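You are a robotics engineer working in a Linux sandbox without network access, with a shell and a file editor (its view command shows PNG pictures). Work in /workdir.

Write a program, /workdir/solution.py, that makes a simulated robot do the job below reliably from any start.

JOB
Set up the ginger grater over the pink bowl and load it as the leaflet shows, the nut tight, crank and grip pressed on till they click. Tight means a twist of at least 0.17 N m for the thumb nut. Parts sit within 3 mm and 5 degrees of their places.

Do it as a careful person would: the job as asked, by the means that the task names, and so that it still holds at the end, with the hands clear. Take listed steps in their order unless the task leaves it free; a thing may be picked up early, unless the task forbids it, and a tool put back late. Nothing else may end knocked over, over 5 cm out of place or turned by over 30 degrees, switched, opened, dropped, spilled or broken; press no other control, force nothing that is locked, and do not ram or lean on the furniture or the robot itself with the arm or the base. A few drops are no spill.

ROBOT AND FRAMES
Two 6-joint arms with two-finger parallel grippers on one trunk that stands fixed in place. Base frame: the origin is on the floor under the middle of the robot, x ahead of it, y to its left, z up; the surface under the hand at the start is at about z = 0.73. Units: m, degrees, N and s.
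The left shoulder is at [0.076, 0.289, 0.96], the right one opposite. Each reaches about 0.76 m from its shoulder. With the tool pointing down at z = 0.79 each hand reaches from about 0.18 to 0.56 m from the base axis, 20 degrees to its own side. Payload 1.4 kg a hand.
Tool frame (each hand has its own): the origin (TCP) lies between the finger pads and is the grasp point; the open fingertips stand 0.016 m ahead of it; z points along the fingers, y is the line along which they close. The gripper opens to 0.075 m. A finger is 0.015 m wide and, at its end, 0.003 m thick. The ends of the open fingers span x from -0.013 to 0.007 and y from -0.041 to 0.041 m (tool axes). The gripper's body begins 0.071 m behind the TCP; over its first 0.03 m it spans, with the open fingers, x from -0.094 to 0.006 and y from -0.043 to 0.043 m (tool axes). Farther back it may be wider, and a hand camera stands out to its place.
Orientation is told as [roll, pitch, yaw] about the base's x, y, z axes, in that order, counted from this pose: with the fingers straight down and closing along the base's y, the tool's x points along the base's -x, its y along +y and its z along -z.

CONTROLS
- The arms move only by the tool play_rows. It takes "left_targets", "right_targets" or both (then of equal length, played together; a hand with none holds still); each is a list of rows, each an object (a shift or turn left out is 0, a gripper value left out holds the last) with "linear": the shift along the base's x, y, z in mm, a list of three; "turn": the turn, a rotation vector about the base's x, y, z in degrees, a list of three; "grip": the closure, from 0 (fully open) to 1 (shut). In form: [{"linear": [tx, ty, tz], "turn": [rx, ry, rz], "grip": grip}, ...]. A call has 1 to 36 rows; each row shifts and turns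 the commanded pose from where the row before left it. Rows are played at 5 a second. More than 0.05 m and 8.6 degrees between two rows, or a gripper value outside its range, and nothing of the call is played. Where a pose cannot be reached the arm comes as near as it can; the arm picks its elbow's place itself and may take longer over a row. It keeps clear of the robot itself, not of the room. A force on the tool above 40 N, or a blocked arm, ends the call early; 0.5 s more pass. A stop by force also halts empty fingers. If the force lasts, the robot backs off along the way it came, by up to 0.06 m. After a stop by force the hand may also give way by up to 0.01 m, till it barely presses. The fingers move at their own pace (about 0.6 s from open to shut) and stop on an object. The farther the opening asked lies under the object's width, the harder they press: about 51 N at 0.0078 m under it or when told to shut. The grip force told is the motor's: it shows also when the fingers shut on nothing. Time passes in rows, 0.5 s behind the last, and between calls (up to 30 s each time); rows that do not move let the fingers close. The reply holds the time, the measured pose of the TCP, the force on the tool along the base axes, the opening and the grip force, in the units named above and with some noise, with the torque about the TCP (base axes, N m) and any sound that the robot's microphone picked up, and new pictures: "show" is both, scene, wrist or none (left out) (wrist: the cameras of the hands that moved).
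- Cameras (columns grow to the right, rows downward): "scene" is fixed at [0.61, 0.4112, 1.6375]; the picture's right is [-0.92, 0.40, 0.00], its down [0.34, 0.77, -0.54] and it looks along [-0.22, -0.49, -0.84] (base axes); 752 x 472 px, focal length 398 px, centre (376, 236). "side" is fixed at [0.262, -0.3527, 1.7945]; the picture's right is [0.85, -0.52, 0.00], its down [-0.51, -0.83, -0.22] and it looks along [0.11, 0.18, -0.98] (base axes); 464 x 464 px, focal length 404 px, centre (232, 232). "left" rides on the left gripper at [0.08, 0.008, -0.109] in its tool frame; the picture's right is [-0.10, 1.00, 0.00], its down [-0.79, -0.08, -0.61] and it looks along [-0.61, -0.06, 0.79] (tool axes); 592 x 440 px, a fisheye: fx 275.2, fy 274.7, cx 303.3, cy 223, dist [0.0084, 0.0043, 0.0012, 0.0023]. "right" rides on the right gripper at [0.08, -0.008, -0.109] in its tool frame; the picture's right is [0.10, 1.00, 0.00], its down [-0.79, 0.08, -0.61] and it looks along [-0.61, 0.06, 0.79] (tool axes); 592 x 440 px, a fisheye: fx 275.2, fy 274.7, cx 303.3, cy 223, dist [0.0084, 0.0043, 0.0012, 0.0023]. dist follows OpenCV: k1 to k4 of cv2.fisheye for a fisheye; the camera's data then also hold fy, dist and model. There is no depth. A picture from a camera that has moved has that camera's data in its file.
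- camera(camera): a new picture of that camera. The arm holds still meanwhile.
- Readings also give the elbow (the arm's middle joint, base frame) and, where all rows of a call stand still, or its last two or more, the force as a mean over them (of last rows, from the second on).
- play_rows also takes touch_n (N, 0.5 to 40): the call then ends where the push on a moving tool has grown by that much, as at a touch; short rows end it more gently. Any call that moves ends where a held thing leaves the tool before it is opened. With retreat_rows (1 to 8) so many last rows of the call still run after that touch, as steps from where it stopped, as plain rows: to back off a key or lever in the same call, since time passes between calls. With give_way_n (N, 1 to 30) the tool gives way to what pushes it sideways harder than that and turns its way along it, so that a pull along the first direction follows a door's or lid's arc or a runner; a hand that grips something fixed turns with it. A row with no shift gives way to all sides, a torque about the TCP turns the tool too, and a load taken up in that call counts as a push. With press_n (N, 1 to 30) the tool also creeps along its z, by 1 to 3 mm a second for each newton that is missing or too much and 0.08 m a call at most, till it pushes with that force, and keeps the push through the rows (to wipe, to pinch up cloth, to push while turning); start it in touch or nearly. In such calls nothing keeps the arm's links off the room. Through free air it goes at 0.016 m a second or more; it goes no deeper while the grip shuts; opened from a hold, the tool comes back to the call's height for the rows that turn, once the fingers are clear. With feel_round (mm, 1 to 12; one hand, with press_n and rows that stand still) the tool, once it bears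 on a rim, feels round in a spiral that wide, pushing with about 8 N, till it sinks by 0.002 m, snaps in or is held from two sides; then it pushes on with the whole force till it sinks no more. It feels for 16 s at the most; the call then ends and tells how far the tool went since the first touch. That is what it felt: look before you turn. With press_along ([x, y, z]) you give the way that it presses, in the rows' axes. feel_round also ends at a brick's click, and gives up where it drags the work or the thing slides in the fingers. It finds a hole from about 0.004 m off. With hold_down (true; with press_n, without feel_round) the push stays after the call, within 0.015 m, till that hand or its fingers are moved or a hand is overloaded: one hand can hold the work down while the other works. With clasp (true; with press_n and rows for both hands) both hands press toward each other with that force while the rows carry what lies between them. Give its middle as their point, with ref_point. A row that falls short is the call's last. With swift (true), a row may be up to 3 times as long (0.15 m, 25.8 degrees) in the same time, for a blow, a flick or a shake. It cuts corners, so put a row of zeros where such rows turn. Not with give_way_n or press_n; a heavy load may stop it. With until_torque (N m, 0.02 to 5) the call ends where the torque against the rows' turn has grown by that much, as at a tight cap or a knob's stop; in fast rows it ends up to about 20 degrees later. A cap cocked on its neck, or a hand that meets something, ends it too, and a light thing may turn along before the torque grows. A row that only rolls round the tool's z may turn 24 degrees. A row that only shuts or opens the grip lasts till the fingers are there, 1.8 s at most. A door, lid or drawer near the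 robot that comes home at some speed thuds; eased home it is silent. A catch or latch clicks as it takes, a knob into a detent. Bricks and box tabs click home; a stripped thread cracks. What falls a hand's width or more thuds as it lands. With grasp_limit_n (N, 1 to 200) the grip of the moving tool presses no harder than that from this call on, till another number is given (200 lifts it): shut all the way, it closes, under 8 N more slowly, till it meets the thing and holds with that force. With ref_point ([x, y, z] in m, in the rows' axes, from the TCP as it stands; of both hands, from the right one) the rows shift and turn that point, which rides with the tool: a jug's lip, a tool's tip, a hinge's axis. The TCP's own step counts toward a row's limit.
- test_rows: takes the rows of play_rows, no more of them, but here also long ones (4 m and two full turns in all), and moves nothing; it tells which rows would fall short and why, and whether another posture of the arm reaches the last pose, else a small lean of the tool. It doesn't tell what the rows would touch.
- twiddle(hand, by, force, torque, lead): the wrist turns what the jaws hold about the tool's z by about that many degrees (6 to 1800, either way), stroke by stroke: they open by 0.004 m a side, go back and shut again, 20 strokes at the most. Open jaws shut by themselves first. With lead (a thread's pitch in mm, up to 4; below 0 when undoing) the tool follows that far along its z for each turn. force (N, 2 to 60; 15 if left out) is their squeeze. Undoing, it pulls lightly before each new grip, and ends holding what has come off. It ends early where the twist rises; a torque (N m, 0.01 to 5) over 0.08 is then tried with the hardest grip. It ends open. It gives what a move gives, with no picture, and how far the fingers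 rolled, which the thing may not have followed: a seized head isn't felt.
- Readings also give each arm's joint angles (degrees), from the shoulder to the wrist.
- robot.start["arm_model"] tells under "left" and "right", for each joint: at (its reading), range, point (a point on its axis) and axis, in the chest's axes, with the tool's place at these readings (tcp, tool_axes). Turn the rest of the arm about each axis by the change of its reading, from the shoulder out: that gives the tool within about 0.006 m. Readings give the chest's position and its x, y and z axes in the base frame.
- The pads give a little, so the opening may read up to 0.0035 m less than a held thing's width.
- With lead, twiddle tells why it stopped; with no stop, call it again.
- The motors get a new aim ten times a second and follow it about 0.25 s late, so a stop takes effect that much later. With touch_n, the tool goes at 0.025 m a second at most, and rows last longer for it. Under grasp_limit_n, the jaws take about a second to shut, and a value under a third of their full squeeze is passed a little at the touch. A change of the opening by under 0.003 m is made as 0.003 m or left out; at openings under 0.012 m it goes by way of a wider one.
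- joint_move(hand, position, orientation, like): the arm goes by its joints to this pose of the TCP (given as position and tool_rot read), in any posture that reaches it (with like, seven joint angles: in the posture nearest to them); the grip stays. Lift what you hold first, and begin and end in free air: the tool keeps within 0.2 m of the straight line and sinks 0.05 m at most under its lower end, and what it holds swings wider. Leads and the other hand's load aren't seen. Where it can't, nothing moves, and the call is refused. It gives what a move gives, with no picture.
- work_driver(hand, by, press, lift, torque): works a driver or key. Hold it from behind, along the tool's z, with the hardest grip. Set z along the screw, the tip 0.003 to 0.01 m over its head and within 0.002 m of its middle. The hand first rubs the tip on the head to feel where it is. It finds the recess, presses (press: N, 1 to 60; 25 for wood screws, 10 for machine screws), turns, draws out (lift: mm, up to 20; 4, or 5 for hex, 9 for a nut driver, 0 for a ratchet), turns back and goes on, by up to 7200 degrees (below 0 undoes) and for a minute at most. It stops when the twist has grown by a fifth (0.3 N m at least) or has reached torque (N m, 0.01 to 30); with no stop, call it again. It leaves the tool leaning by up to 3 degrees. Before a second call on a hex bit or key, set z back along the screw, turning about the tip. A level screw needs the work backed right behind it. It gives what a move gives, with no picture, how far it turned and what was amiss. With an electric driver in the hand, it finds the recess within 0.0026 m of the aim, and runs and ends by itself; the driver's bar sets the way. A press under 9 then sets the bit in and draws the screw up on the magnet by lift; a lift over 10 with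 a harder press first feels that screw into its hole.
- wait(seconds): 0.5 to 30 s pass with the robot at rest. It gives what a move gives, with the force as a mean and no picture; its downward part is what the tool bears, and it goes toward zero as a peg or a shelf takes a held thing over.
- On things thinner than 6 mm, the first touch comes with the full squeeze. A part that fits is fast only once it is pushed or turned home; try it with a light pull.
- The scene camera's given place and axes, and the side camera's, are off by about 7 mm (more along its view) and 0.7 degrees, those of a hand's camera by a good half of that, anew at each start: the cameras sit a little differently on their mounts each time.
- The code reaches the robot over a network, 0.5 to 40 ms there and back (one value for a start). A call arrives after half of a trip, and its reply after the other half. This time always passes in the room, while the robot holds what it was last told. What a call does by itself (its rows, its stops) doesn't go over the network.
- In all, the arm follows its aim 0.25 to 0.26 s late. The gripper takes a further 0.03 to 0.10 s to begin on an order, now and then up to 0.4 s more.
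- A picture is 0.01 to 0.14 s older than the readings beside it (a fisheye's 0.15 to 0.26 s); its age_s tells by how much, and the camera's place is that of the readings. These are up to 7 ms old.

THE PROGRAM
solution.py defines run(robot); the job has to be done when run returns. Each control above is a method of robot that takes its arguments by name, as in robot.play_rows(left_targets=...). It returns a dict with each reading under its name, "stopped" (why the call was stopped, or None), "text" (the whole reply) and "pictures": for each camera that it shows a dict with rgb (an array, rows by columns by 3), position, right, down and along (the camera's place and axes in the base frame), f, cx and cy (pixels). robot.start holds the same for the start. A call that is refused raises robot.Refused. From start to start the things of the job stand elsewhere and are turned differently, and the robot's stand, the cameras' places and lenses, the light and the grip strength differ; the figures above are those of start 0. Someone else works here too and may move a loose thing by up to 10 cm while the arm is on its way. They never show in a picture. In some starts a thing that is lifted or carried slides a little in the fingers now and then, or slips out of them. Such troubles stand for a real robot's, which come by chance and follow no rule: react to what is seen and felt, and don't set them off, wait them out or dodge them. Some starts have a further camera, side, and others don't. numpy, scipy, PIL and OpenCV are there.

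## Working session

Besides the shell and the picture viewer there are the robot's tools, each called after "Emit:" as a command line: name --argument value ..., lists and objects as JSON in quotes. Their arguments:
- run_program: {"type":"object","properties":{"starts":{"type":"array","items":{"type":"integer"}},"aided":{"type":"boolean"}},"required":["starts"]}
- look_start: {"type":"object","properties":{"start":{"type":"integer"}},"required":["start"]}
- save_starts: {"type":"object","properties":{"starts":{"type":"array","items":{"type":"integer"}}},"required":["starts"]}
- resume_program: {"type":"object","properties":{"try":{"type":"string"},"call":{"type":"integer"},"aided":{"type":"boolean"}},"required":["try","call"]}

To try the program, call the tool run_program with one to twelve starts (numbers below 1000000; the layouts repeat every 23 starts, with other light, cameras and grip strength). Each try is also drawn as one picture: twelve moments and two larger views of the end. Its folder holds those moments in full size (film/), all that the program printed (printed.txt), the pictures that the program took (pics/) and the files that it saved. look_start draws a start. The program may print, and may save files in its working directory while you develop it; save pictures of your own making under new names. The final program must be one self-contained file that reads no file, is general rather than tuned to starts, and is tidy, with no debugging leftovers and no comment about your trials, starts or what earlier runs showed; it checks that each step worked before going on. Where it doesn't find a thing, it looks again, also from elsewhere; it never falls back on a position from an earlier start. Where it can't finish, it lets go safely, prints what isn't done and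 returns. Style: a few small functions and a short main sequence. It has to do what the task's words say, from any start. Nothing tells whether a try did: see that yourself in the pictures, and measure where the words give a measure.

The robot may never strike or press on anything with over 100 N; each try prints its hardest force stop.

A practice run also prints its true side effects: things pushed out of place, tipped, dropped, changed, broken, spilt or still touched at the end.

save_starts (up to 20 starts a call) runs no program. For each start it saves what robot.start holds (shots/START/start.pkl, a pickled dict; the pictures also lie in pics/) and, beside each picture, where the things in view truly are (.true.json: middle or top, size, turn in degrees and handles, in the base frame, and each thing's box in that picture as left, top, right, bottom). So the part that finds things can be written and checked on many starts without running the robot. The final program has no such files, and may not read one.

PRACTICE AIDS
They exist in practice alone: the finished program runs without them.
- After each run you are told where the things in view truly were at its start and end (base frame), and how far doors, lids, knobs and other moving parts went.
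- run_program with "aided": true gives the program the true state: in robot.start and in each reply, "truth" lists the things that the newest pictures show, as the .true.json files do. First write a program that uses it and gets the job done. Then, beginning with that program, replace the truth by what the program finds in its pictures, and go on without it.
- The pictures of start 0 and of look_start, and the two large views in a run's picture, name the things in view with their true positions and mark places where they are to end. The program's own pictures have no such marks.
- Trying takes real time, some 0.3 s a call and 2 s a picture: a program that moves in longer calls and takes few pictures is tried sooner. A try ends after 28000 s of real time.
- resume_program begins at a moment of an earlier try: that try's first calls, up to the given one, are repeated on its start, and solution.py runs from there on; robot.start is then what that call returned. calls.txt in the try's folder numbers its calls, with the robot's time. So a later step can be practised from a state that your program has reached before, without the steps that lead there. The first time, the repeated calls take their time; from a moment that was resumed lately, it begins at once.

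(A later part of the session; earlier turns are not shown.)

Emit:
resume_program --try "014_start14" --call 55 --aided true

```text
start 14: the program ran to its end; ended at 87 s after 20 calls; force stops 0; side effects: rotary column is still touched; picture: runs/017_start14/film.png
truly, at the start (base frame, m): grater base middle [0.378, 0.079, 0.745], turned -89.0 degrees; catch bowl middle [0.455, 0.298, 0.76], turned 96.0 degrees; grater column middle [0.229, 0.131, 0.765], turned 26.0 degrees; drum housing middle [0.314, -0.349, 0.778], turned -145.0 degrees; grating drum middle [0.242, 0.312, 0.764], turned 93.0 degrees; feed hopper middle [0.411, -0.251, 0.758], turned 25.0 degrees; ginger chunk middle [0.385, 0.429, 0.748], turned 81.0 degrees; ginger chunk middle [0.425, 0.52, 0.748], turned -131.0 degrees; pusher middle [0.416, -0.51, 0.764], turned -77.0 degrees; thumb nut middle [0.31, -0.095, 0.739], turned -9.0 degrees; grater crank middle [0.502, -0.07, 0.74], turned 125.0 degrees; crank grip middle [0.209, -0.234, 0.742], turned 64.0 degrees; drum cradle middle [0.242, 0.321, 0.742], turned -87.0 degrees; leaflet middle [0.693, 0.051, 0.863], turned -89.0 degrees
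truly, at the end (base frame, m): grater base middle [0.378, 0.079, 0.745], turned -89.0 degrees; catch bowl middle [0.378, 0.117, 0.775], turned 39.0 degrees; grater column middle [0.374, 0.017, 0.81], turned -88.0 degrees; drum housing middle [0.314, -0.349, 0.778], turned -145.0 degrees; grating drum middle [0.242, 0.312, 0.764], turned 93.0 degrees; feed hopper middle [0.411, -0.251, 0.758], turned 25.0 degrees; ginger chunk middle [0.385, 0.429, 0.748], turned 81.0 degrees; ginger chunk middle [0.425, 0.52, 0.748], turned -131.0 degrees; pusher middle [0.416, -0.51, 0.764], turned -77.0 degrees; thumb nut middle [0.31, -0.095, 0.739], turned -9.0 degrees; grater crank middle [0.502, -0.07, 0.74], turned 125.0 degrees; crank grip middle [0.209, -0.234, 0.742], turned 64.0 degrees; leaflet middle [0.693, 0.051, 0.863], turned -89.0 degrees; drum cradle middle [0.242, 0.321, 0.742], turned -87.0 degrees
CRASH Setback('the right arm has no free way')
```

```bash
cd /workdir; ./L 017 72 | grep -v " base " | head -150
```

```text
 75 see l column 0.84 199 d [-0. 0.1 0.1 0. -0. 0.1] sd [0.2 0.2 0.4] err [1.6 -0.6 0.4]
 75 SETBACK the right arm has no free way
 75 CRASH the right arm has no free way
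 75 END cpu 2.29
```

```bash
cd /workdir/dev && cat > t_dbg.py <<'EOF'
from t_plan import *
import zlib,base64
def state(run,tag,n=None):
    d=glob.glob(f'../runs/{run}')[0]; R_=pickle.load(open(d+'/rec.pkl','rb')); w=world(int(d.split('start')[1])%23)
    globals()['photograph']=lambda a:a.lens; restore.__globals__['photograph']=lambda a:a.lens
    restore(w,base64.b64encode(zlib.compress(R_[1][tag][1])))
    for m in R_[2] if n else []:
        if m[0]<=n: a=getattr(w,m[1]); a.aim,a.read=m[4],m[5]; a.correct(0)
    return w,R_
if __name__=='__main__':
    w,_=state('014*','bowl'); R_=pickle.load(open(glob.glob('../runs/017*/rec.pkl')[0],'rb'))
    for m in R_[2]: a=getattr(w,m[1]); a.aim,a.read=m[4],m[5]; a.correct(0)
    w.column.put(w,w.base.pose@shift(60,-11,50),spread(0)); w.column.hang_on(w.left)
    m=at(w.base.pose,(60,-11,39)); print(w.left.read,w.left.camera.pose[:3,3],m)
    for k in range(8):
        t0=time.time(); j=viewpoint(w.right,m,[w.column,w.base],[(0,0,1),unit(m-w.left.camera.pose[:3,3])]); F=w.right.links(j)
        print(j,(F[-1]@w.right.camera.place)[:3,3],F[-1][:3,3],round(time.time()-t0,2))
        try: print(len(route(w.right,j)),round(time.time()-t0,2))
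        except Setback as e: print(e,round(time.time()-t0,2))
EOF
python t_dbg.py
```

```text
[-48.1  57.   57.8  70.8   5.2  38.2] [385.8  77.1 953.7] [371.4  16.3 768.9]Traceback (most recent call last):
  File "/workdir/dev/t_dbg.py", line 16, in <module>
    t0=time.time(); j=viewpoint(w.right,m,[w.column,w.base],[(0,0,1),unit(m-w.left.camera.pose[:3,3])]); F=w.right.links(j)
                      ~~~~~~~~~^^^^^^^^^^^^^^^^^^^^^^^^^^^^^^^^^^^^^^^^^^^^^^^^^^^^^^^^^^^^^^^^^^^^^^^^
  File "/tmp/_lib.py", line 842, in viewpoint
    raise Setback(f"the {arm.side} camera has no view of the {things[0].name}")
load.Setback: the right camera has no view of the column
```

```bash
cd /workdir/dev && cat > t_dbg2.py <<'EOF'
from t_dbg import *
w,_=state('014*','bowl'); R_=pickle.load(open(glob.glob('../runs/017*/rec.pkl')[0],'rb'))
for m in R_[2]: a=getattr(w,m[1]); a.aim,a.read=m[4],m[5]; a.correct(0)
w.column.put(w,w.base.pose@shift(60,-11,50),spread(0)); w.column.hang_on(w.left)
target=at(w.base.pose,(60,-11,39)); arm=w.right
draw = lambda *limits: arm.world.chance.uniform(*limits, 60000)
eyes = (shift(*target) @ turn("z", draw(0, 360)) @ turn("y", draw(92, 180)) @ turn("z", draw(0, 360))
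            @ shift(z=-draw(140,340)) @ turn("x", draw(-28, -12)) @ turn("y", draw(-22, 22)))
print(arm.lens.project(at(inv(eyes[0]),target)))
j=arm.joints_for(eyes@inv(arm.camera.place)); ok=slack(j)>4; c=clearance(arm,j[ok]); print(ok.sum(),(c>22).sum())
e=eyes[ok][c>22][:,:3,3]-target; d=norm(e); el=np.degrees(np.arcsin(e[:,2]/d))
print(np.histogram2d(d,el,[range(140,341,40),range(0,91,15)])[0])
EOF
python t_dbg2.py
```

```text
[207.3 129.8]
13120 338
[[ 0.  0.  0.  0.  0.  0.]
 [ 0.  0.  1.  0.  0.  0.]
 [ 3.  0.  5.  1.  0.  0.]
 [11.  6. 35. 13.  1.  0.]
 [12. 79. 92. 61. 18.  0.]]
```

```bash
cd /workdir/dev && sed -i 's/draw(-28, -12)/draw(-33, 5)/; s/draw(-22, 22)/draw(-45, 45)/' t_dbg2.py && cat >> t_dbg2.py <<'EOF'
cs,r=arm_balls(arm,j[ok],75.); near=norm(eyes[ok][:,:3,3]-target)<220
print('things',(gap_to(obstacles(w),cs,r)[near]>22).mean(),'floor',((cs[...,2]-r).min(1)[near]-TABLE>22).mean(),'trunk',(gap_to(obstacles(w)[:1],cs,r)[near]>22).mean())
o,s=arm_balls(w.left,w.left.read,30.); print(o[[0,1,2,3,4,5,-3,-2,-1]]); print(w.left.pose, w.right.width)
EOF
python t_dbg2.py
```

```text
[101.9 162.5]
12559 361
[[ 0.  0.  0.  0.  0.  0.]
 [ 0.  0.  3.  1.  0.  0.]
 [ 0.  5.  8.  4.  1.  0.]
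 [ 8.  9. 47. 21.  4.  0.]
 [15. 73. 88. 59. 15.  0.]]
things 0.11529126213592233 floor 0.8209084604715673 trunk 0.7813800277392511
[[ 175.3  179.1 1053.5]
 [ 227.9  120.5 1104.7]
 [ 279.8   62.8 1129.3]
 [ 316.2   22.3 1104.1]
 [ 352.5  -18.2 1078.8]
 [ 393.3  -63.6 1055.9]
 [ 377.5   79.5  954.7]
 [ 384.7  -46.8  929.2]
 [ 386.2  -55.8  982.4]]
[[ -0.1   1.   -0.  379.2]
 [  1.    0.1   0.2  15.1]
 [  0.2  -0.   -1.  826.1]
 [  0.    0.    0.    1. ]] 75.0
```

```bash
cd /workdir/dev && python - <<'EOF'
from sub import *
redef('65','viewpoint','''
def viewpoints(arm, target, things, across, nearest):
    """Joint angles from which the arm's camera sees much of the things, looking across the given directions; best first."""
    low, high, chance = np.array([-180, 95, -180, nearest, -30, -35]), np.array([180, 180, 180, nearest + 200, -8, 35]), arm.world.chance

    def rate(draws):
        bearing, lean, roll, distance, up, aside = (low + (high - low) * draws).T
        eyes = (shift(*target) @ turn("z", bearing) @ turn("y", lean) @ turn("z", roll)
                @ shift(z=-distance) @ turn("x", up) @ turn("y", aside))
        joints = arm.joints_for(eyes @ inv(arm.camera.place))
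        marks = sum(1.5 * np.log(norm(np.cross(unit(target - eyes[:, :3, 3]), way)) + 0.1) for way in across)
        marks = marks - np.log(distance) - norm(joints - arm.read) / 400 - 99
        fine = slack(joints) > 4
        marks[fine] += 99 + np.minimum(clearance(arm, joints[fine]) - 24, 0)
        return marks, joints, eyes

    def seen(eye):
        lines = [visible_lines(arm.lens, [(t.shape, EYE)], inv(eye) @ t.pose, blockers_for(eye, t, [arm.other])) for t in things]
        return sum(np.log(weights.sum() + 1) for *_, weights in lines)

    draws = chance.uniform(0, 1, (4000, 6))
    draws = draws[np.argsort(-rate(draws)[0])[:30]]
    for scale in np.geomspace(0.15, 0.04, 8):
        tries = np.clip(draws + np.linspace(0, scale, 16)[:, None, None] * chance.normal(0, (0.4, 1, 0.4, 2, 3, 3), (16, 30, 6)), 0, 1)
        draws = tries[rate(tries.reshape(-1, 6))[0].reshape(16, 30).argmax(0), np.arange(30)]
    found = [(mark + seen(eye), joints) for mark, joints, eye in zip(*rate(draws)) if mark > -14]
    return [joints for _, joints in sorted(found, key=lambda pair: -pair[0])]


def point_camera(arm, target, things=(), across=(), nearest=150):
    for joints in viewpoints(arm, target, things, across, nearest)[:5]:
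        with contextlib.suppress(Setback):
            return travel(arm, joints)
    raise Setback(f"the {arm.side} camera finds no place to look from")
''')
sub('10','import functools\n','import contextlib\nimport functools\n')
sub('75','''    travel(arm.other, viewpoint(arm.other, mouth, [thing, seat.host], [seat.pose[:3, 2], unit(mouth - arm.camera.pose[:3, 3])]))''','''    point_camera(arm.other, mouth, [thing, seat.host], [seat.pose[:3, 2], unit(mouth - arm.camera.pose[:3, 3])])''')
sub('hooks.py',"travel(a,viewpoint(a,w.base.middle,[w.base],distances=(250,400)))","point_camera(a,w.base.middle,[w.base],nearest=260)")
sub('65',"(apart.min(2) - radii).min(1) - 10,","(apart.min(2) - radii).min(1) - 5,")
s=open('t_dbg.py').read(); i=s.index('    for k in range(8)')
open('t_dbg.py','w').write(s[:i]+'''    t0=time.time(); V=viewpoints(w.right,m,[w.column,w.base],[(0,0,1),unit(m-w.left.camera.pose[:3,3])],150); print(len(V),time.time()-t0)
    for j in V[:8]:
        F=w.right.links(j); t0=time.time()
        print(j,(F[-1]@w.right.camera.place)[:3,3]-m,clearance(w.right,j[None]),end=' ')
        try: print(len(route(w.right,j)),round(time.time()-t0,2))
        except Setback as e: print(e,round(time.time()-t0,2))
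''')
EOF
python t_dbg.py;  python build.py m1 '014*' bowl
```

```text
[-48.1  57.   57.8  70.8   5.2  38.2] [385.8  77.1 953.7] [371.4  16.3 768.9]
30 0.4503476619720459
[  7.2  41.  107.    6.9  50.4  -0.2] [  -3.  -230.5   53.8] [25.] 1 0.03
[13.  58.9 71.7 62.4 27.5 27.8] [  -0.9 -164.7  130.8] [25.5] 2 0.1
[  8.1  41.1  98.1  23.6  40.8 -13.8] [  15.9 -253.2   71.2] [34.5] 1 0.03
[ 10.8  30.3 123.9  22.3  65.7 -44.6] [ -73.7 -249.9   37.2] [24.8] 1 0.03
[  4.6  23.6 132.3   1.3  78.2 -33.9] [ -61.4 -248.4   49.9] [24.5] 2 0.14
[ 10.6  27.3 127.7  14.9  68.3 -30.5] [ -92.3 -240.1   52.4] [27.] 2 0.05
[ 10.7  22.8 135.2   3.7  27.4  41.1] [-125.5 -182.5  105.3] [25.9] 2 0.03
[  8.9  38.4 101.1  23.3  40.2 -36.2] [  39.8 -277.9   60.8] [25.6] 1 0.03
resume /workdir/runs/014_start14 call 55
```

Emit:
resume_program --try "014_start14" --call 55 --aided true

```text
start 14: the program ran to its end; ended at 129 s after 61 calls; force stops 0; side effects: none; picture: runs/018_start14/film.png
truly, at the start (base frame, m): grater base middle [0.378, 0.079, 0.745], turned -89.0 degrees; catch bowl middle [0.455, 0.298, 0.76], turned 96.0 degrees; grater column middle [0.229, 0.131, 0.765], turned 26.0 degrees; drum housing middle [0.314, -0.349, 0.778], turned -145.0 degrees; grating drum middle [0.242, 0.312, 0.764], turned 93.0 degrees; feed hopper middle [0.411, -0.251, 0.758], turned 25.0 degrees; ginger chunk middle [0.385, 0.429, 0.748], turned 81.0 degrees; ginger chunk middle [0.425, 0.52, 0.748], turned -131.0 degrees; pusher middle [0.416, -0.51, 0.764], turned -77.0 degrees; thumb nut middle [0.31, -0.095, 0.739], turned -9.0 degrees; grater crank middle [0.502, -0.07, 0.74], turned 125.0 degrees; crank grip middle [0.209, -0.234, 0.742], turned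 64.0 degrees; drum cradle middle [0.242, 0.321, 0.742], turned -87.0 degrees; leaflet middle [0.693, 0.051, 0.863], turned -89.0 degrees
truly, at the end (base frame, m): grater base middle [0.378, 0.079, 0.745], turned -89.0 degrees; catch bowl middle [0.378, 0.117, 0.775], turned 39.0 degrees; grater column middle [0.375, -0.045, 0.752], turned 91.0 degrees; drum housing middle [0.314, -0.349, 0.778], turned -145.0 degrees; grating drum middle [0.242, 0.312, 0.764], turned 93.0 degrees; ginger chunk middle [0.385, 0.429, 0.748], turned 81.0 degrees; ginger chunk middle [0.425, 0.52, 0.748], turned -131.0 degrees; pusher middle [0.416, -0.51, 0.764], turned -77.0 degrees; thumb nut middle [0.31, -0.095, 0.739], turned -9.0 degrees; grater crank middle [0.502, -0.07, 0.74], turned 125.0 degrees; crank grip middle [0.209, -0.234, 0.742], turned 64.0 degrees; drum cradle middle [0.242, 0.321, 0.742], turned -87.0 degrees; leaflet middle [0.693, 0.051, 0.863], turned -89.0 degrees
CRASH Setback('the right arm has no free way')
```

```bash
cd /workdir; ./L 018 72 | grep -v " base " | sed 's/ sd .*//' | head -150
```

```text
 74 see l column 0.90 213 d [-0.2 -0.5 0.5 0.1 -0. 0.]
 78 see l column 0.83 196 d [-0.1 0.1 0.2 0. -0. -0.]
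 78 SETBACK the right arm has no free way
 81 see r column 0.71 82 d [-2.9 -3.5 0.1 -0.4 2. 2.6]
 83 see l column 0.86 204 d [2.6 1.8 -0.2 0.2 -1.9 -2.5]
 84 see r column 0.71 94 d [-4.3 -2.4 0.1 -0.1 1.7 -2.9]
 84 > line_up left column _ 17.30
 84 miss [-1.57 -2.35 16.27 0.22 -0.24 -5.48] W [1. -0.7 1.8 1.2 2.5 0.4]
 85 miss [3.61 -1.8 17.92 -0.12 -0.39 -0.31] W [-2.1 4.6 0.8 -9.8 -6. -1.8]
 86 miss [-0.39 0.8 16.19 -0.24 -0.3 0.] W [-0.5 1.2 1.6 -1.8 -1.7 -0.2]
 87 miss [-0.59 0.47 16.45 0.05 0.02 -0.04] W [2.2 -2.3 2.3 5.9 5. 1.9]
 88 miss [-0.65 0.09 17.9 -0.06 0.11 -0.03] W [0.6 -0.7 1.9 2. 1.2 0.9]
 89 miss [-0.56 -0.01 17.9 -0.06 0.11 -0.03] W [-1. 1.1 1.4 -2.3 -2.8 -0.1]
 90 miss [-0.36 0.09 17.8 -0.05 0.11 -0.03] W [-4.3 4.9 0.7 -11.1 -10.8 -2.4]
 91 miss [1.34 1. 17.64 0.28 -0.26 0.33] W [-5.2 6. 0.4 -13.2 -12.5 -3.5]
 93 see l column 0.85 201 d [4.8 2.2 0.1 -0.4 -1.9 2.5]
 94 see r column 0.66 80 d [-3.8 -3.2 0.6 0.2 2. 0.4]
 94 > line_up left column _ 16.80
 94 miss [2.51 -1.58 17.75 -0.42 -0.06 2.74] W [-8.9 10.4 -0. -23.5 -21.5 -6.3]
 95 miss [0.94 -0.74 17.6 0.14 -0.29 0.26] W [-1.2 1.8 0.9 -3.4 -3.3 -1.6]
 96 miss [-0.36 -0.11 16.9 0.33 0.21 -0.18] W [4.1 -3.7 1.8 9.1 9.6 2.5]
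 97 miss [0.14 0.47 16.3 -0.37 0.1 0.02] W [-10.3 12.8 -0.4 -28.8 -25. -8.2]
 98 miss [0.39 0.21 17.13 0.03 -0.2 -0.23] W [-6.3 7.9 0.1 -17.4 -15.5 -4.8]
 99 miss [-0.06 0.49 17.2 0.23 0. -0.16] W [-2.7 3.7 0.6 -7.9 -6.5 -1.9]
 100 miss [-1.01 -0.62 16.67 -0.17 0.3 -0.11] W [-5.6 7.2 0.2 -16.4 -13.7 -4.]
 101 miss [-1.46 0.05 16.42 -0.07 0.2 0.08] W [-5. 6.1 0.5 -14.2 -12.1 -3.5]
 102 > slide_in left column _
 102 miss [0.36 1.36 17.62 0.13 -0.09 0.25] W [-10.1 11.7 -0.6 -27. -24.1 -7.6]
 103 miss [2.22 0.83 16.63 0.23 -0.5 -0.25] W [-0. 0. -1. 0.9 -0.1 0.1]
 104 miss [0.74 1.45 16.31 0.13 -0.09 0.15] W [-6.8 7.9 -2.6 -17.1 -16.4 -5.1]
 105 miss [2.9 1.09 16.28 0.33 -0.6 -0.26] W [-1.4 1.9 -3.2 -3.5 -3.5 -0.9]
 106 miss [2.09 0.88 15.44 -0.07 -0.3 -0.21] W [-8.7 10.5 -6.8 -22.8 -21.4 -6.]
 107 miss [2.35 1.05 15.58 0.03 -0.5 -0.22] W [-8.4 9.7 -6.2 -21.8 -20.9 -5.6]
 107 = 15.58
 108 see l column 0.89 209 d [3.6 3.1 -0.4 -0.2 -1.9 -0.4]
 109 see r column 0.67 87 d [-5.1 -2.1 1.4 0.6 2.1 -3.2]
 109 > let_go left base
 113 see l column 0.13 24 d [0.4 0.5 -0.1 0. 0. 0.1]
 114 see r column 0.24 35 d [-0.4 -0.2 -0.1 0. 0.1 0.]
 114 miss [5.54 2.61 18.69 0.02 -0.6 -4.84]
 114 SNAP column cpu 8.30 t 122.60
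 114 > fetch housing _ (left right)
 115 > pick right housing [1.4 -0. 60.2 179.3 -0. -15.7] 60.00
 116 SETBACK the right arm has no free way
 116 CRASH the right arm has no free way
 116 END cpu 9.69
```

```bash
cd /workdir/dev; N=440 python show.py '018*' 81:col 84:col 83:col; ../L 018 79 84 | grep base
```

```text
 81 see r base 0.75 135 d [9.5 1.5 2.7 1.5 0.4 -0.7] sd [4.1 6.2 6.2] err [-0.8 -11.2 2.4]
 83 see l base 0.89 80 d [-9.3 -0.4 0.8 0.1 -0.3 1.6] sd [2.3 2.7 0.8] err [0.4 -2.7 2.6]
 84 see r base 0.75 112 d [10. 0.8 0. -0.1 0.3 -1.7] sd [1.9 2.2 0.5] err [1.7 -12.1 2.7]
```

View /workdir/v/a.png

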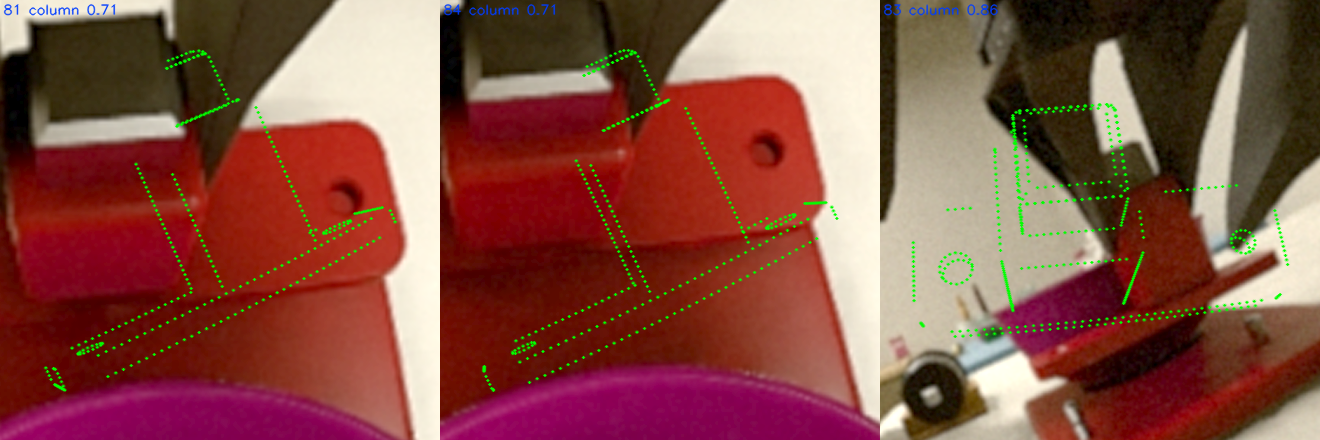

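```bash
cd /workdir/dev; ls ../runs/018*/pics | grep png | head -8 | tr '\n' ' '; python - <<'EOF'
from sub import *
sub('show.py',"f=fs[n-1] if n","f=fs[n-1+len(fs)-last(d)] if n")
sub('show.py',"def picture(","@functools.cache\ndef last(d):\n    R=pickle.load(open(d+'/rec.pkl','rb')); return R[3] if len(R)>3 else R[0][-1]['k']\ndef picture(")
sub('hooks.py',"(_D.rec,_D.snaps,_D.moves)","(_D.rec,_D.snaps,_D.moves,_D.k)")
EOF
N=660 python show.py '018*' 81
```

```text
066_right.png 067_left.png 068_right.png 074_left.png 077_left.png 079_left.png 088_left.png 094_left.png 
```

View /workdir/v/a.png

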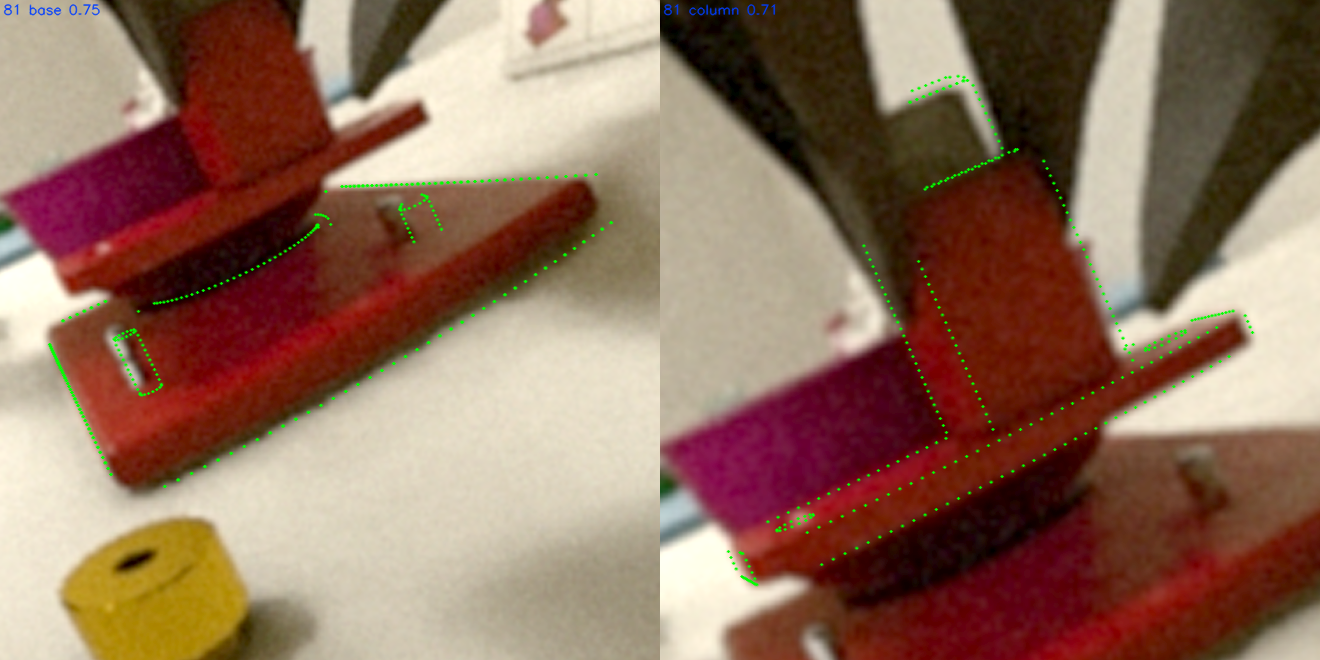

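```bash
cd /workdir/dev; cat > t_col.py <<'EOF'
from t_plan import *
# colour statistics of parts in start pictures
from collections import defaultdict
S=defaultdict(list); Wt=[]
def white(rgb):
    f=cv2.resize(rgb,None,fx=.125,fy=.125,interpolation=cv2.INTER_AREA).reshape(-1,3).astype(float); v=f.sum(1)
    return np.median(f[v>np.percentile(v,65)],0)
for i in range(40):
    s=pickle.load(open(f'../shots/{i}/start.pkl','rb'))
    for cam,p in s['pictures'].items():
        wh=white(p['rgb']); Wt.append(wh); im=cv2.blur(p['rgb'],(3,3))/wh
        for t in json.load(open(f'../shots/{i}/pics/000_{cam}.true.json'))['things']:
            l,u,r,d=t['box']; cx,cy=(l+r)/2,(u+d)/2
            if min(l,u)<3 or r>im.shape[1]-3 or d>im.shape[0]-3: continue
            for a in(-.15,.15):
                for b in(-.15,.15): S[t['name'],cam in('left','right')].append(im[int(cy+b*(d-u)),int(cx+a*(r-l))])
print(np.percentile(Wt,[0,50,100],axis=0), np.percentile(np.array(Wt)/np.mean(Wt,1)[:,None],[0,50,100],axis=0).round(2).tolist())
np.set_printoptions(precision=2)
for k,v in sorted(S.items()):
    h=cv2.cvtColor(np.array(v,np.float32)[None],cv2.COLOR_RGB2HSV)[0]; h[:,0]=wrap(h[:,0]-90)+90
    print(k,len(v),*[np.percentile(h[:,c],[10,25,50,75,90]).round(2 if c else 0) for c in range(3)])
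EOF
python t_col.py | sed 's/  */ /g'
```

```text
Traceback (most recent call last):
  File "/workdir/dev/t_col.py", line 13, in <module>
    l,u,r,d=t['box']; cx,cy=(l+r)/2,(u+d)/2
            ~^^^^^^^
KeyError: 'box'
```

```bash
cd /workdir/dev; sed -i "s/l,u,r,d=t\['box'\]/l,u,r,d=t.get('box',[0]*4)/" t_col.py; python t_col.py | sed 's/  */ /g'
```

```text
[[127. 118. 100.]
 [175. 168. 157.]
 [251. 244. 220.]] [[0.95, 0.98, 0.86], [1.05, 1.01, 0.93], [1.13, 1.03, 1.02]]
('catch bowl', False) 316 [-41. -40. -39. -37. -34.] [0.77 0.91 0.96 0.98 0.99] [0.36 0.46 0.54 0.6 0.64]
('catch bowl', True) 276 [-40. -39. -38. -36. -32.] [0.7 0.84 0.96 0.98 0.99] [0.39 0.46 0.51 0.59 0.64]
('crank grip', False) 296 [34. 35. 37. 38. 39.] [0.44 0.51 0.6 0.72 0.81] [0.47 0.53 0.63 0.77 0.85]
('crank grip', True) 252 [35. 35. 37. 38. 39.] [0.45 0.51 0.58 0.69 0.8 ] [0.44 0.59 0.71 0.82 0.91]
('drum cradle', False) 276 [ 16. 28. 37. 42. 218.] [0.04 0.09 0.39 0.65 0.78] [0.07 0.11 0.32 0.49 0.72]
('drum cradle', True) 228 [ 29. 35. 38. 65. 221.] [0.03 0.07 0.3 0.68 0.84] [0.09 0.23 0.47 0.64 0.84]
('drum housing', False) 308 [-2. -0. 2. 4. 7.] [0.61 0.87 0.92 0.95 0.98] [0.21 0.36 0.46 0.54 0.6 ]
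('drum housing', True) 260 [-2. -0. 2. 4. 9.] [0.48 0.86 0.92 0.96 0.99] [0.22 0.38 0.51 0.6 0.66]
('feed hopper', False) 300 [120. 172. 192. 199. 203.] [0.03 0.04 0.06 0.08 0.11] [0.56 0.62 0.69 0.75 0.81]
('feed hopper', True) 292 [146. 187. 195. 199. 202.] [0.04 0.06 0.07 0.1 0.11] [0.6 0.64 0.72 0.78 0.83]
('ginger chunk', False) 596 [39. 41. 45. 53. 55.] [0.28 0.32 0.45 0.67 0.78] [0.39 0.47 0.68 1.05 1.17]
('ginger chunk', True) 468 [38. 39. 41. 47. 53.] [0.31 0.36 0.46 0.68 0.81] [0.38 0.46 0.6 0.82 1.05]
('grater base', False) 320 [-4. -1. 1. 3. 5.] [0.44 0.77 0.9 0.94 0.96] [0.41 0.5 0.61 0.67 0.74]
('grater base', True) 296 [-2. -1. 1. 3. 7.] [0.6 0.86 0.92 0.95 0.97] [0.34 0.51 0.62 0.69 0.73]
('grater column', False) 300 [-1. 1. 4. 8. 24.] [0.1 0.43 0.83 0.94 0.97] [0.3 0.35 0.43 0.56 0.71]
('grater column', True) 272 [-2. 1. 3. 8. 27.] [0.06 0.37 0.86 0.96 0.98] [0.33 0.39 0.48 0.57 0.7 ]
('grater crank', False) 304 [ 21. 33. 42. 63. 202.] [0.02 0.05 0.26 0.58 0.74] [0.06 0.09 0.17 0.43 0.67]
('grater crank', True) 276 [ 23. 34. 41. 72. 201.] [0.01 0.04 0.25 0.59 0.76] [0.06 0.09 0.16 0.54 0.76]
('grating drum', False) 312 [ 9. 25. 37. 175. 223.] [0.02 0.05 0.09 0.22 0.53] [0.09 0.19 0.47 0.58 0.91]
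('grating drum', True) 240 [ 23. 33. 42. 215. 223.] [0.02 0.04 0.08 0.18 0.64] [0.08 0.37 0.51 0.65 0.95]
('leaflet', False) 40 [-11. 9. 28. 62. 210.] [0.01 0.01 0.02 0.08 0.3 ] [0.59 0.87 0.98 1.06 1.12]
('leaflet', True) 32 [ -1. 9. 29. 44. 185.] [0.01 0.03 0.16 0.44 0.74] [0.06 0.13 0.46 0.83 1.03]
('pusher', False) 308 [35. 36. 38. 39. 40.] [0.49 0.56 0.66 0.77 0.86] [0.41 0.49 0.57 0.66 0.75]
('pusher', True) 264 [35. 36. 38. 39. 40.] [0.45 0.54 0.65 0.74 0.85] [0.45 0.53 0.62 0.71 0.79]
('tape measure', False) 8 [ 35. 36. 132. 233. 238.] [0.27 0.35 0.54 0.64 0.8 ] [0.12 0.18 0.24 0.3 0.36]
('tape measure', True) 8 [-16. 29. 129. 229. 250.] [0.12 0.17 0.45 0.71 0.77] [0.11 0.17 0.24 0.4 0.59]
('thumb nut', False) 292 [42. 43. 44. 45. 46.] [0.74 0.84 0.88 0.92 0.95] [0.5 0.54 0.6 0.65 0.99]
('thumb nut', True) 292 [42. 43. 44. 45. 45.] [0.81 0.88 0.93 0.96 0.97] [0.47 0.54 0.6 0.67 0.73]
```

```bash
cd /workdir/dev; python - <<'EOF'
from sub import *
redef('20','box','''
def box(x, y, z, fillet=0.0):
    corners = np.array(list(itertools.product(x, y, z)), float)
    outward = np.sign(corners - corners.mean(0))
    core = corners - outward * fillet
    lines = [rod(core[i], core[i | bit], fillet) for i in range(8) for bit in (1, 2, 4) if not i & bit]
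    bulges = unit(list(itertools.product((0, 1), repeat=3)))
    return Solid(np.vstack([core + outward * fillet * bulge for bulge in bulges[:8 if fillet else 1]]), lines)
''')
sub('20','''    """Convex pieces less convex cuts, with the lines that a picture can show of them."""

    def __init__(self, solids, cuts=(), marks=()):
        self.solids, self.cuts = solids, cuts
''','''    """Convex pieces less convex cuts, with the lines that a picture can show of them. It has a tint up to some height."""

    def __init__(self, solids, cuts=(), marks=(), tint=ANY, tinted_to=np.inf):
        self.solids, self.cuts, self.tint, self.tinted_to = solids, cuts, tint, tinted_to
''')
sub('20','''class Solid:''','''ANY, RED, PINK, TAN, DARK, GLASS = range(6)


class Solid:''')
sub('20','''        """Points, directions and lengths of''','''        """Points, directions, lengths and tints of''')
sub('20','''        return point[seen], (way + taper[:, None] * out)[seen], length[seen]''','''        tint = np.where(point[:, 2] < self.tinted_to, self.tint, ANY)
        return point[seen], (way + taper[:, None] * out)[seen], length[seen], tint[seen]''')
sub('30','''[(99, 59)])])''','''[(99, 59)])], tint=PINK)''')
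sub('30','''-60), root)])''','''-60), root)], tint=DARK)''')
s=open('/workdir/src/30_parts.py').read(); i=s.index('BASE = Kind'); j=s.index('BOWL = Kind')
open('/workdir/src/30_parts.py','w').write(s[:i]+'BASE = Kind(base_shape())\n'+s[j:])
sub('30','def bowl_shape():','''def base_shape():
    posts = [lathe([(15.65, 2.9), (31, 2.9)], shift(60, -52.1)), lathe([(15.65, 4), (26.7, 4), (28.2, 2.5)], shift(60, 30), (1,))]
    corners = [[[94.2 * x, 64.1 * y, 9.8, -y * math.sin(a), x * math.cos(a), 0, 5.8, 0, side, 4]]
               for x, y, side in itertools.product((1, -1), repeat=3) for a in np.radians([15, 30, 45, 60, 75])]
    return Shape([box(both(100), both(69.9), (4, 15.65), 5.8), *posts], [], [ring(shift(-39, 0, 16.4), 34.8, 2.3), *corners], RED, 19)


def bowl_shape():''')
sub('30','''shift(y=-41))]),''','''shift(y=-41))],
                    tint=RED, tinted_to=52.5),''')
sub('30','''(19, 2.9)])]),''','''(19, 2.9)])], tint=TAN),''')
sub('30','''(2, 18), 5.5))]),''','''(2, 18), 5.5))], tint=RED),''')
sub('30','''(1.5, 13)))]),''','''(1.5, 13)))], tint=DARK, tinted_to=18.5),''')
sub('30','''creases=())]),''','''creases=())], tint=TAN),''')
sub('30','''(36, 11.4)])]),''','''(36, 11.4)])], tint=TAN),''')
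sub('30','''(69, 10)], creases=(1, 2))]),''','''(69, 10)], creases=(1, 2))], tint=TAN),''')
sub('30','''(0, 24))]), folds''','''(0, 24))], tint=TAN), folds''')
sub('40','''class View:''','''def ramp(values, none, full):
    return np.clip((values - none) / (full - none), 0, 1)


def tints_of(rgb):
    """How much each pixel is of each tint, taking the bright parts of the picture for white."""
    coarse = rgb[::8, ::8].reshape(-1, 3).astype(np.float32)
    white = np.median(coarse[coarse.sum(1) >= np.percentile(coarse.sum(1), 65)], 0)
    hue, depth, light = cv2.split(cv2.cvtColor(cv2.GaussianBlur(rgb / white, (0, 0), 0.7), cv2.COLOR_RGB2HSV))
    hues = [ramp(abs(wrap(hue - middle)), 22, 13) * ramp(depth, least, 2 * least) * ramp(light, 0.04, 0.12)
            for middle, least in ((1, 0.2), (-40, 0.2), (43, 0.14))]
    return np.array([np.ones_like(hue), *hues, ramp(light, 0.55, 0.3), np.ones_like(hue)])


class View:''')
sub('40','''        self.rgb, self.camera = picture["rgb"], camera
''','''        self.rgb, self.tints, self.camera = picture["rgb"], tints_of(picture["rgb"]), camera
''')
sub('40','''    """Points, pixels, normals and weights of''','''    """Points, pixels, normals, weights and tints of''')
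sub('40','''for place, p, _, _ in found])''','''for place, p, *_ in found])''')
sub('40','''for place, _, w, _ in found])''','''for place, _, w, *_ in found])
    lengths, tints = np.hstack([f[3:] for f in found])''')
sub('40','''np.concatenate([f[3] for f in found])''','''lengths''')
sub('40','''(1, -1), weights[keep]''','''(1, -1), weights[keep], tints[keep]''')
sub('40','''def edges_across(view, pixels, normals, reach):
    """Offsets and strengths of the edges that cross each normal."""''','''def edges_across(view, pixels, normals, tints, reach):
    """Offsets and strengths of the edges that cross each normal, and how well one of their sides has the right tint."""''')
sub('40','''    return offsets, np.where((peak >= before) & (peak > after), np.maximum(peak - 0.5 * view.grain - 1, 0), 0)''','''    strengths = np.where((peak >= before) & (peak > after), np.maximum(peak - 0.5 * view.grain - 1, 0), 0)
    tinted = sample(view.tints.reshape(-1, view.size[0]), spots + np.outer(tints, (0, view.size[1]))[:, None])
    return offsets, strengths, 0.2 + 0.8 * np.maximum(tinted[:, :-8], tinted[:, 8:])''')
sub('40','''        points, pixels, normals, weights = visible''','''        points, pixels, normals, weights, tints = visible''')
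sub('40','''offsets, strengths = edges_across(view, pixels, normals, reach)''','''offsets, strengths, tinted = edges_across(view, pixels, normals, tints, reach)''')
sub('40','''np.argmax(np.sqrt(strengths) /''','''np.argmax(tinted * np.sqrt(strengths) /''')
sub('40','''weights * clear * agree''','''weights * clear * tinted[rows, best] * agree''')
sub('40','''(np.minimum(2 * clear, 1) *''','''(np.minimum(2 * clear, 1) * tinted[rows, best] *''')
sub('65','for *_, weights in lines','for *_, weights, _ in lines')
sub('65','blockers_for(eye, t, [arm.other])','blockers_for(eye, [t], [arm.other])')
sub('65','[-180, 95, -180,','[-180, 110, -180,')
s=open('/workdir/src/50_world.py').read(); i=s.index('def blockers_for')
open('/workdir/src/50_world.py','w').write(s[:i]+'''def blockers_for(eye, things, arms):
    """The shapes, placed in the camera's frame, that may stand between a camera pose and some things."""
    placed = [(t.shape, t.pose) for t in things[0].world.things if t.known and t not in things and t.kind not in (HOPPER, CRADLE)]
    placed += [(shape, arm.pose @ place) for arm in arms for shape, place in arm.fingers() + [(PALM, EYE)]]
    line = np.vstack([np.linspace(eye[:3, 3], t.middle, 20) for t in things])
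    cone = np.hstack([np.linspace(0, norm(t.shape.half), 20) for t in things])
    return [(shape, inv(eye) @ pose) for shape, pose in placed
            if (norm(line - at(pose, shape.middle)) - cone).min() < norm(shape.half)]


def best_fit(view, group, guess, doubt, blockers):
    """Fits from as many starts as the doubt calls for."""
    steps = np.random.default_rng(0).multivariate_normal(np.zeros(6), doubt, 16, check_valid="ignore")
    starts = [guess, guess] + [guess @ from_step(step) for step in steps]
    corners = group[0][0].corners
    moves = view.project(at(np.array(starts), corners)) - view.project(at(guess, corners))
    slip, warp = np.sqrt((moves.mean(1) ** 2).mean()), moves.std(1).mean()
    fits = []
    for start, reaches in zip(starts[:int(min(2 + 3 * warp, 12))], itertools.cycle([(4, 3, 2), (8, 5, 3, 2)])):
        fits.append(fit(view, group, guess, doubt, start, min(4 * slip, 60) * (slip > 1.5), blockers, reaches))
        if fits[-1].merit > 0.88:
            break
    return max(fits, key=lambda found: found.merit)


def picture_noise(view, shape, pose):
    """What a fit leaves in doubt, however many edges it has."""
    distance, ray = norm(at(pose, shape.middle)), unit(inv(pose)[:3, 3] - shape.middle)
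    blur = 0.25 * distance / view.focal[0]
    noise = spread(blur, np.degrees(blur / norm(shape.half)))
    noise[:3, :3] += np.outer(ray, ray) * (0.7 * blur * distance / norm(shape.half)) ** 2
    return noise


def observe(view, thing, *company):
    """Corrects the filter by what a picture shows of a thing, or of several as one body."""
    world, camera = thing.world, view.camera
    guess, slopes = inv(camera.pose) @ thing.pose, thing.slopes_from(camera)
    group = [(t.shape, inv(thing.pose) @ t.pose) for t in (thing, *company)]
    blockers = blockers_for(camera.pose, [thing, *company], world.arms)
    doubt = slopes @ world.doubt @ slopes.T + picture_noise(view, thing.shape, guess) + spread(1, 0.5) * bool(company)
    found = best_fit(view, group, guess, doubt, blockers)
    if found.merit < 0.8 and not company:
        upset = HELD if thing.parent in world.arms else LYING if thing.parent is world else spread(2.5, 3)
        second = best_fit(view, group, guess, doubt + thing.in_own_axes(upset), blockers)
        if second.merit > max(found.merit + 0.1, SEEN):
            thing.loosen(upset)
            found, doubt = second, doubt + thing.in_own_axes(upset)
    if found.score > SEEN:
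        gain = world.doubt @ slopes.T @ inv(doubt)
        world.doubt = world.doubt - gain @ (doubt - inv(found.information + inv(doubt))) @ gain.T
        world.doubt = (world.doubt + world.doubt.T) / 2
        for goal in (found.pose, guess @ from_step(slopes @ gain @ to_step(inv(guess) @ found.pose))):
            errors = gain @ to_step(inv(thing.pose) @ camera.pose @ goal)
            for frame in world.frames:
                frame.correct(errors[frame.slot])
    return found


''')
sub('50','STATES = 6 * 26\n','STATES, SEEN = 6 * 26, 0.55\n')
redef('75','look','''
def look(arm, *things):
    """Takes a picture, and tells whether it shows the last of the things."""
    view, world = photograph(arm), arm.world
    grater = [t for t in world.things if t is world.base or isinstance(t.parent, Thing)]
    together = list(dict.fromkeys(t for t in (*things, *grater) if t.parent is not arm))
    if things[0] in grater and len(together) > 1:
        observe(view, *together)
    return [observe(view, thing).score > SEEN for thing in things][-1]
''')
sub('75','look(arm, *dict.fromkeys([thing.world.base, seat.host, thing]))','look(arm, seat.host, thing)')
sub('hooks.py','blockers_for(view.camera.pose,thing,w.arms)','blockers_for(view.camera.pose,[thing],w.arms)')
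sub('hooks.py',"    _D.rec.append(","    if not a: _D.rec.append(")
sub('hooks.py',"log('see',cam[0]","log('grp' if a else 'see',cam[0]")
sub('hooks.py',"'W',wrench(a)]","'F',-wrench(a)[:3]@seat.pose[:3,2]]")
sub('hooks.py',"'sd',np.sqrt(abs(np.diag(S)))[:3],","'sd',np.sqrt(abs(np.diag(S)))[:3].max(),")
EOF
python t_dbg.py | tail -2; grep -B4 "no free way" ../runs/018*/log.txt | grep travel
```

```text
[  6.3  34.  119.9  19.   50.3  13. ] [ -97.8 -228.9  100.4] [24.9] 1 0.03
[ 11.    5.7 138.6   6.9  55.5 -26.9] [ -94.2 -255.5   99.5] [25.3] 1 0.03
  74   > travel left [-48.1 57.3 56.5 72.1 5.6 38. ]
  78   > travel right [ 42.5 12.2 151.6 -32.1 34.7 -23.2]
 116    > travel right [-11.3 6.4 131.3 37.2 9.2 -46.6]
```

```bash
cd /workdir/dev; python - <<'EOF'
from sub import *
redef('65','route','''
def waypoints(arm, ends):
    """Joint angles over the two ends of a way, and round about the line between them."""
    chance = arm.world.chance
    lifts = shift(*chance.uniform(20, 160, 120) * chance.normal((0, 0, 1), (0.3, 0.3, 0), (120, 3)).T)
    lifted = arm.joints_for(lifts @ np.tile(arm.links(ends)[-1], (60, 1, 1)) @ shift(z=-chance.exponential(25, 120)))
    between = ends[0] + chance.uniform(-0.2, 1.2, (300, 1)).clip(0, 1) * (ends[1] - ends[0])
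    between += chance.uniform(3, 35, (300, 1)) * chance.normal((0, -0.5, 0, 0, 0, 0), 1, (300, 6))
    return np.clip(np.vstack([lifted[:50], between]), LOWEST + 3, HIGHEST - 3)


def route(arm, goal, margin=24):
    """Joint angles to pass through on the way to the goal."""
    ends = np.array([arm.read, goal])
    tight = clearance(arm, ends)

    def free(path):
        return clearance(arm, path) >= np.minimum((tight - 3 + margin / 40 * cdist(path, ends, "chebyshev")).min(1), margin)

    nodes = waypoints(arm, ends)
    nodes = np.vstack([ends, nodes[free(nodes)][:130]])
    lengths, tried = cdist(nodes, nodes) + 15, set()
    for _ in range(500):
        cost, toward = dijkstra(lengths, indices=1, return_predecessors=True)
        if np.isinf(cost[0]):
            break
        stops = [0]
        while stops[-1] != 1:
            stops.append(toward[stops[-1]])
        for a, b in zip(stops, stops[1:]):
            if (a, b) not in tried and not free(np.linspace(nodes[a], nodes[b], 4 + int(norm(nodes[a] - nodes[b]) / 2.5))).all():
                lengths[[a, b]] += 3
                lengths[a, b] = lengths[b, a] = np.inf
                break
            tried.add((a, b))
        else:
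            return nodes[stops[1:]]
    if margin < 10:
        raise Setback(f"the {arm.side} arm has no free way")
    return route(arm, goal, margin - 8)
''')
sub('65','''    lifts = shift(*chance.uniform(20, 160, 120) * chance.normal((0, 0, 1), (0.3, 0.3, 0), (120, 3)).T)
    lifted = arm.joints_for(lifts @ np.tile(arm.links(ends)[-1], (60, 1, 1)) @ shift(z=-chance.exponential(25, 120)))''','''    lifts = shift(*chance.uniform(20, 160, 50) * chance.normal((0, 0, 1), (0.3, 0.3, 0), (50, 3)).T)
    lifted = arm.joints_for(lifts @ np.tile(arm.links(ends)[-1], (25, 1, 1)) @ shift(z=-chance.exponential(25, 50)))''')
sub('65','lifted[:50]','lifted')
EOF
python t_dbg.py | tail -5; python build.py m1 '014*' bowl
```

```text
[ 10.6  30.2 118.1  18.6  27.7  20.9] [ -82.3 -208.2  103.7] [24.1] 2 0.03
[ 50.4   4.7 149.6 -26.6  17.7 -16.5] [-139.1 -134.4   81.9] [25.9] 3 1.28
[ 12.2  14.5 136.4   0.8  19.9  20.7] [-114.5 -215.3   99. ] [27.7] 1 0.03
[  6.3  34.  119.9  19.   50.3  13. ] [ -97.8 -228.9  100.4] [24.9] 1 0.03
[ 11.    5.7 138.6   6.9  55.5 -26.9] [ -94.2 -255.5   99.5] [25.3] 1 0.03
resume /workdir/runs/014_start14 call 55
```

Emit:
resume_program --try "014_start14" --call 55 --aided true

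```text
start 14: the program ran to its end; ended at 249 s after 149 calls; force stops 0; side effects: none; picture: runs/019_start14/film.png
truly, at the start (base frame, m): grater base middle [0.378, 0.079, 0.745], turned -89.0 degrees; catch bowl middle [0.455, 0.298, 0.76], turned 96.0 degrees; grater column middle [0.229, 0.131, 0.765], turned 26.0 degrees; drum housing middle [0.314, -0.349, 0.778], turned -145.0 degrees; grating drum middle [0.242, 0.312, 0.764], turned 93.0 degrees; feed hopper middle [0.411, -0.251, 0.758], turned 25.0 degrees; ginger chunk middle [0.385, 0.429, 0.748], turned 81.0 degrees; ginger chunk middle [0.425, 0.52, 0.748], turned -131.0 degrees; pusher middle [0.416, -0.51, 0.764], turned -77.0 degrees; thumb nut middle [0.31, -0.095, 0.739], turned -9.0 degrees; grater crank middle [0.502, -0.07, 0.74], turned 125.0 degrees; crank grip middle [0.209, -0.234, 0.742], turned 64.0 degrees; drum cradle middle [0.242, 0.321, 0.742], turned -87.0 degrees; leaflet middle [0.693, 0.051, 0.863], turned -89.0 degrees
truly, at the end (base frame, m): grater base middle [0.378, 0.079, 0.745], turned -89.0 degrees; catch bowl middle [0.378, 0.117, 0.775], turned 39.0 degrees; grater column middle [0.369, 0.019, 0.779], turned -89.0 degrees; drum housing middle [0.379, 0.025, 0.844], turned -88.0 degrees; grating drum middle [0.242, 0.312, 0.764], turned 93.0 degrees; feed hopper middle [0.379, 0.026, 0.907], turned 92.0 degrees; ginger chunk middle [0.385, 0.429, 0.748], turned 81.0 degrees; ginger chunk middle [0.425, 0.52, 0.748], turned -131.0 degrees; pusher middle [0.416, -0.51, 0.764], turned -77.0 degrees; thumb nut middle [0.31, -0.095, 0.739], turned -9.0 degrees; grater crank middle [0.502, -0.07, 0.74], turned 125.0 degrees;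 crank grip middle [0.209, -0.234, 0.742], turned 64.0 degrees; drum cradle middle [0.242, 0.321, 0.742], turned -87.0 degrees
```

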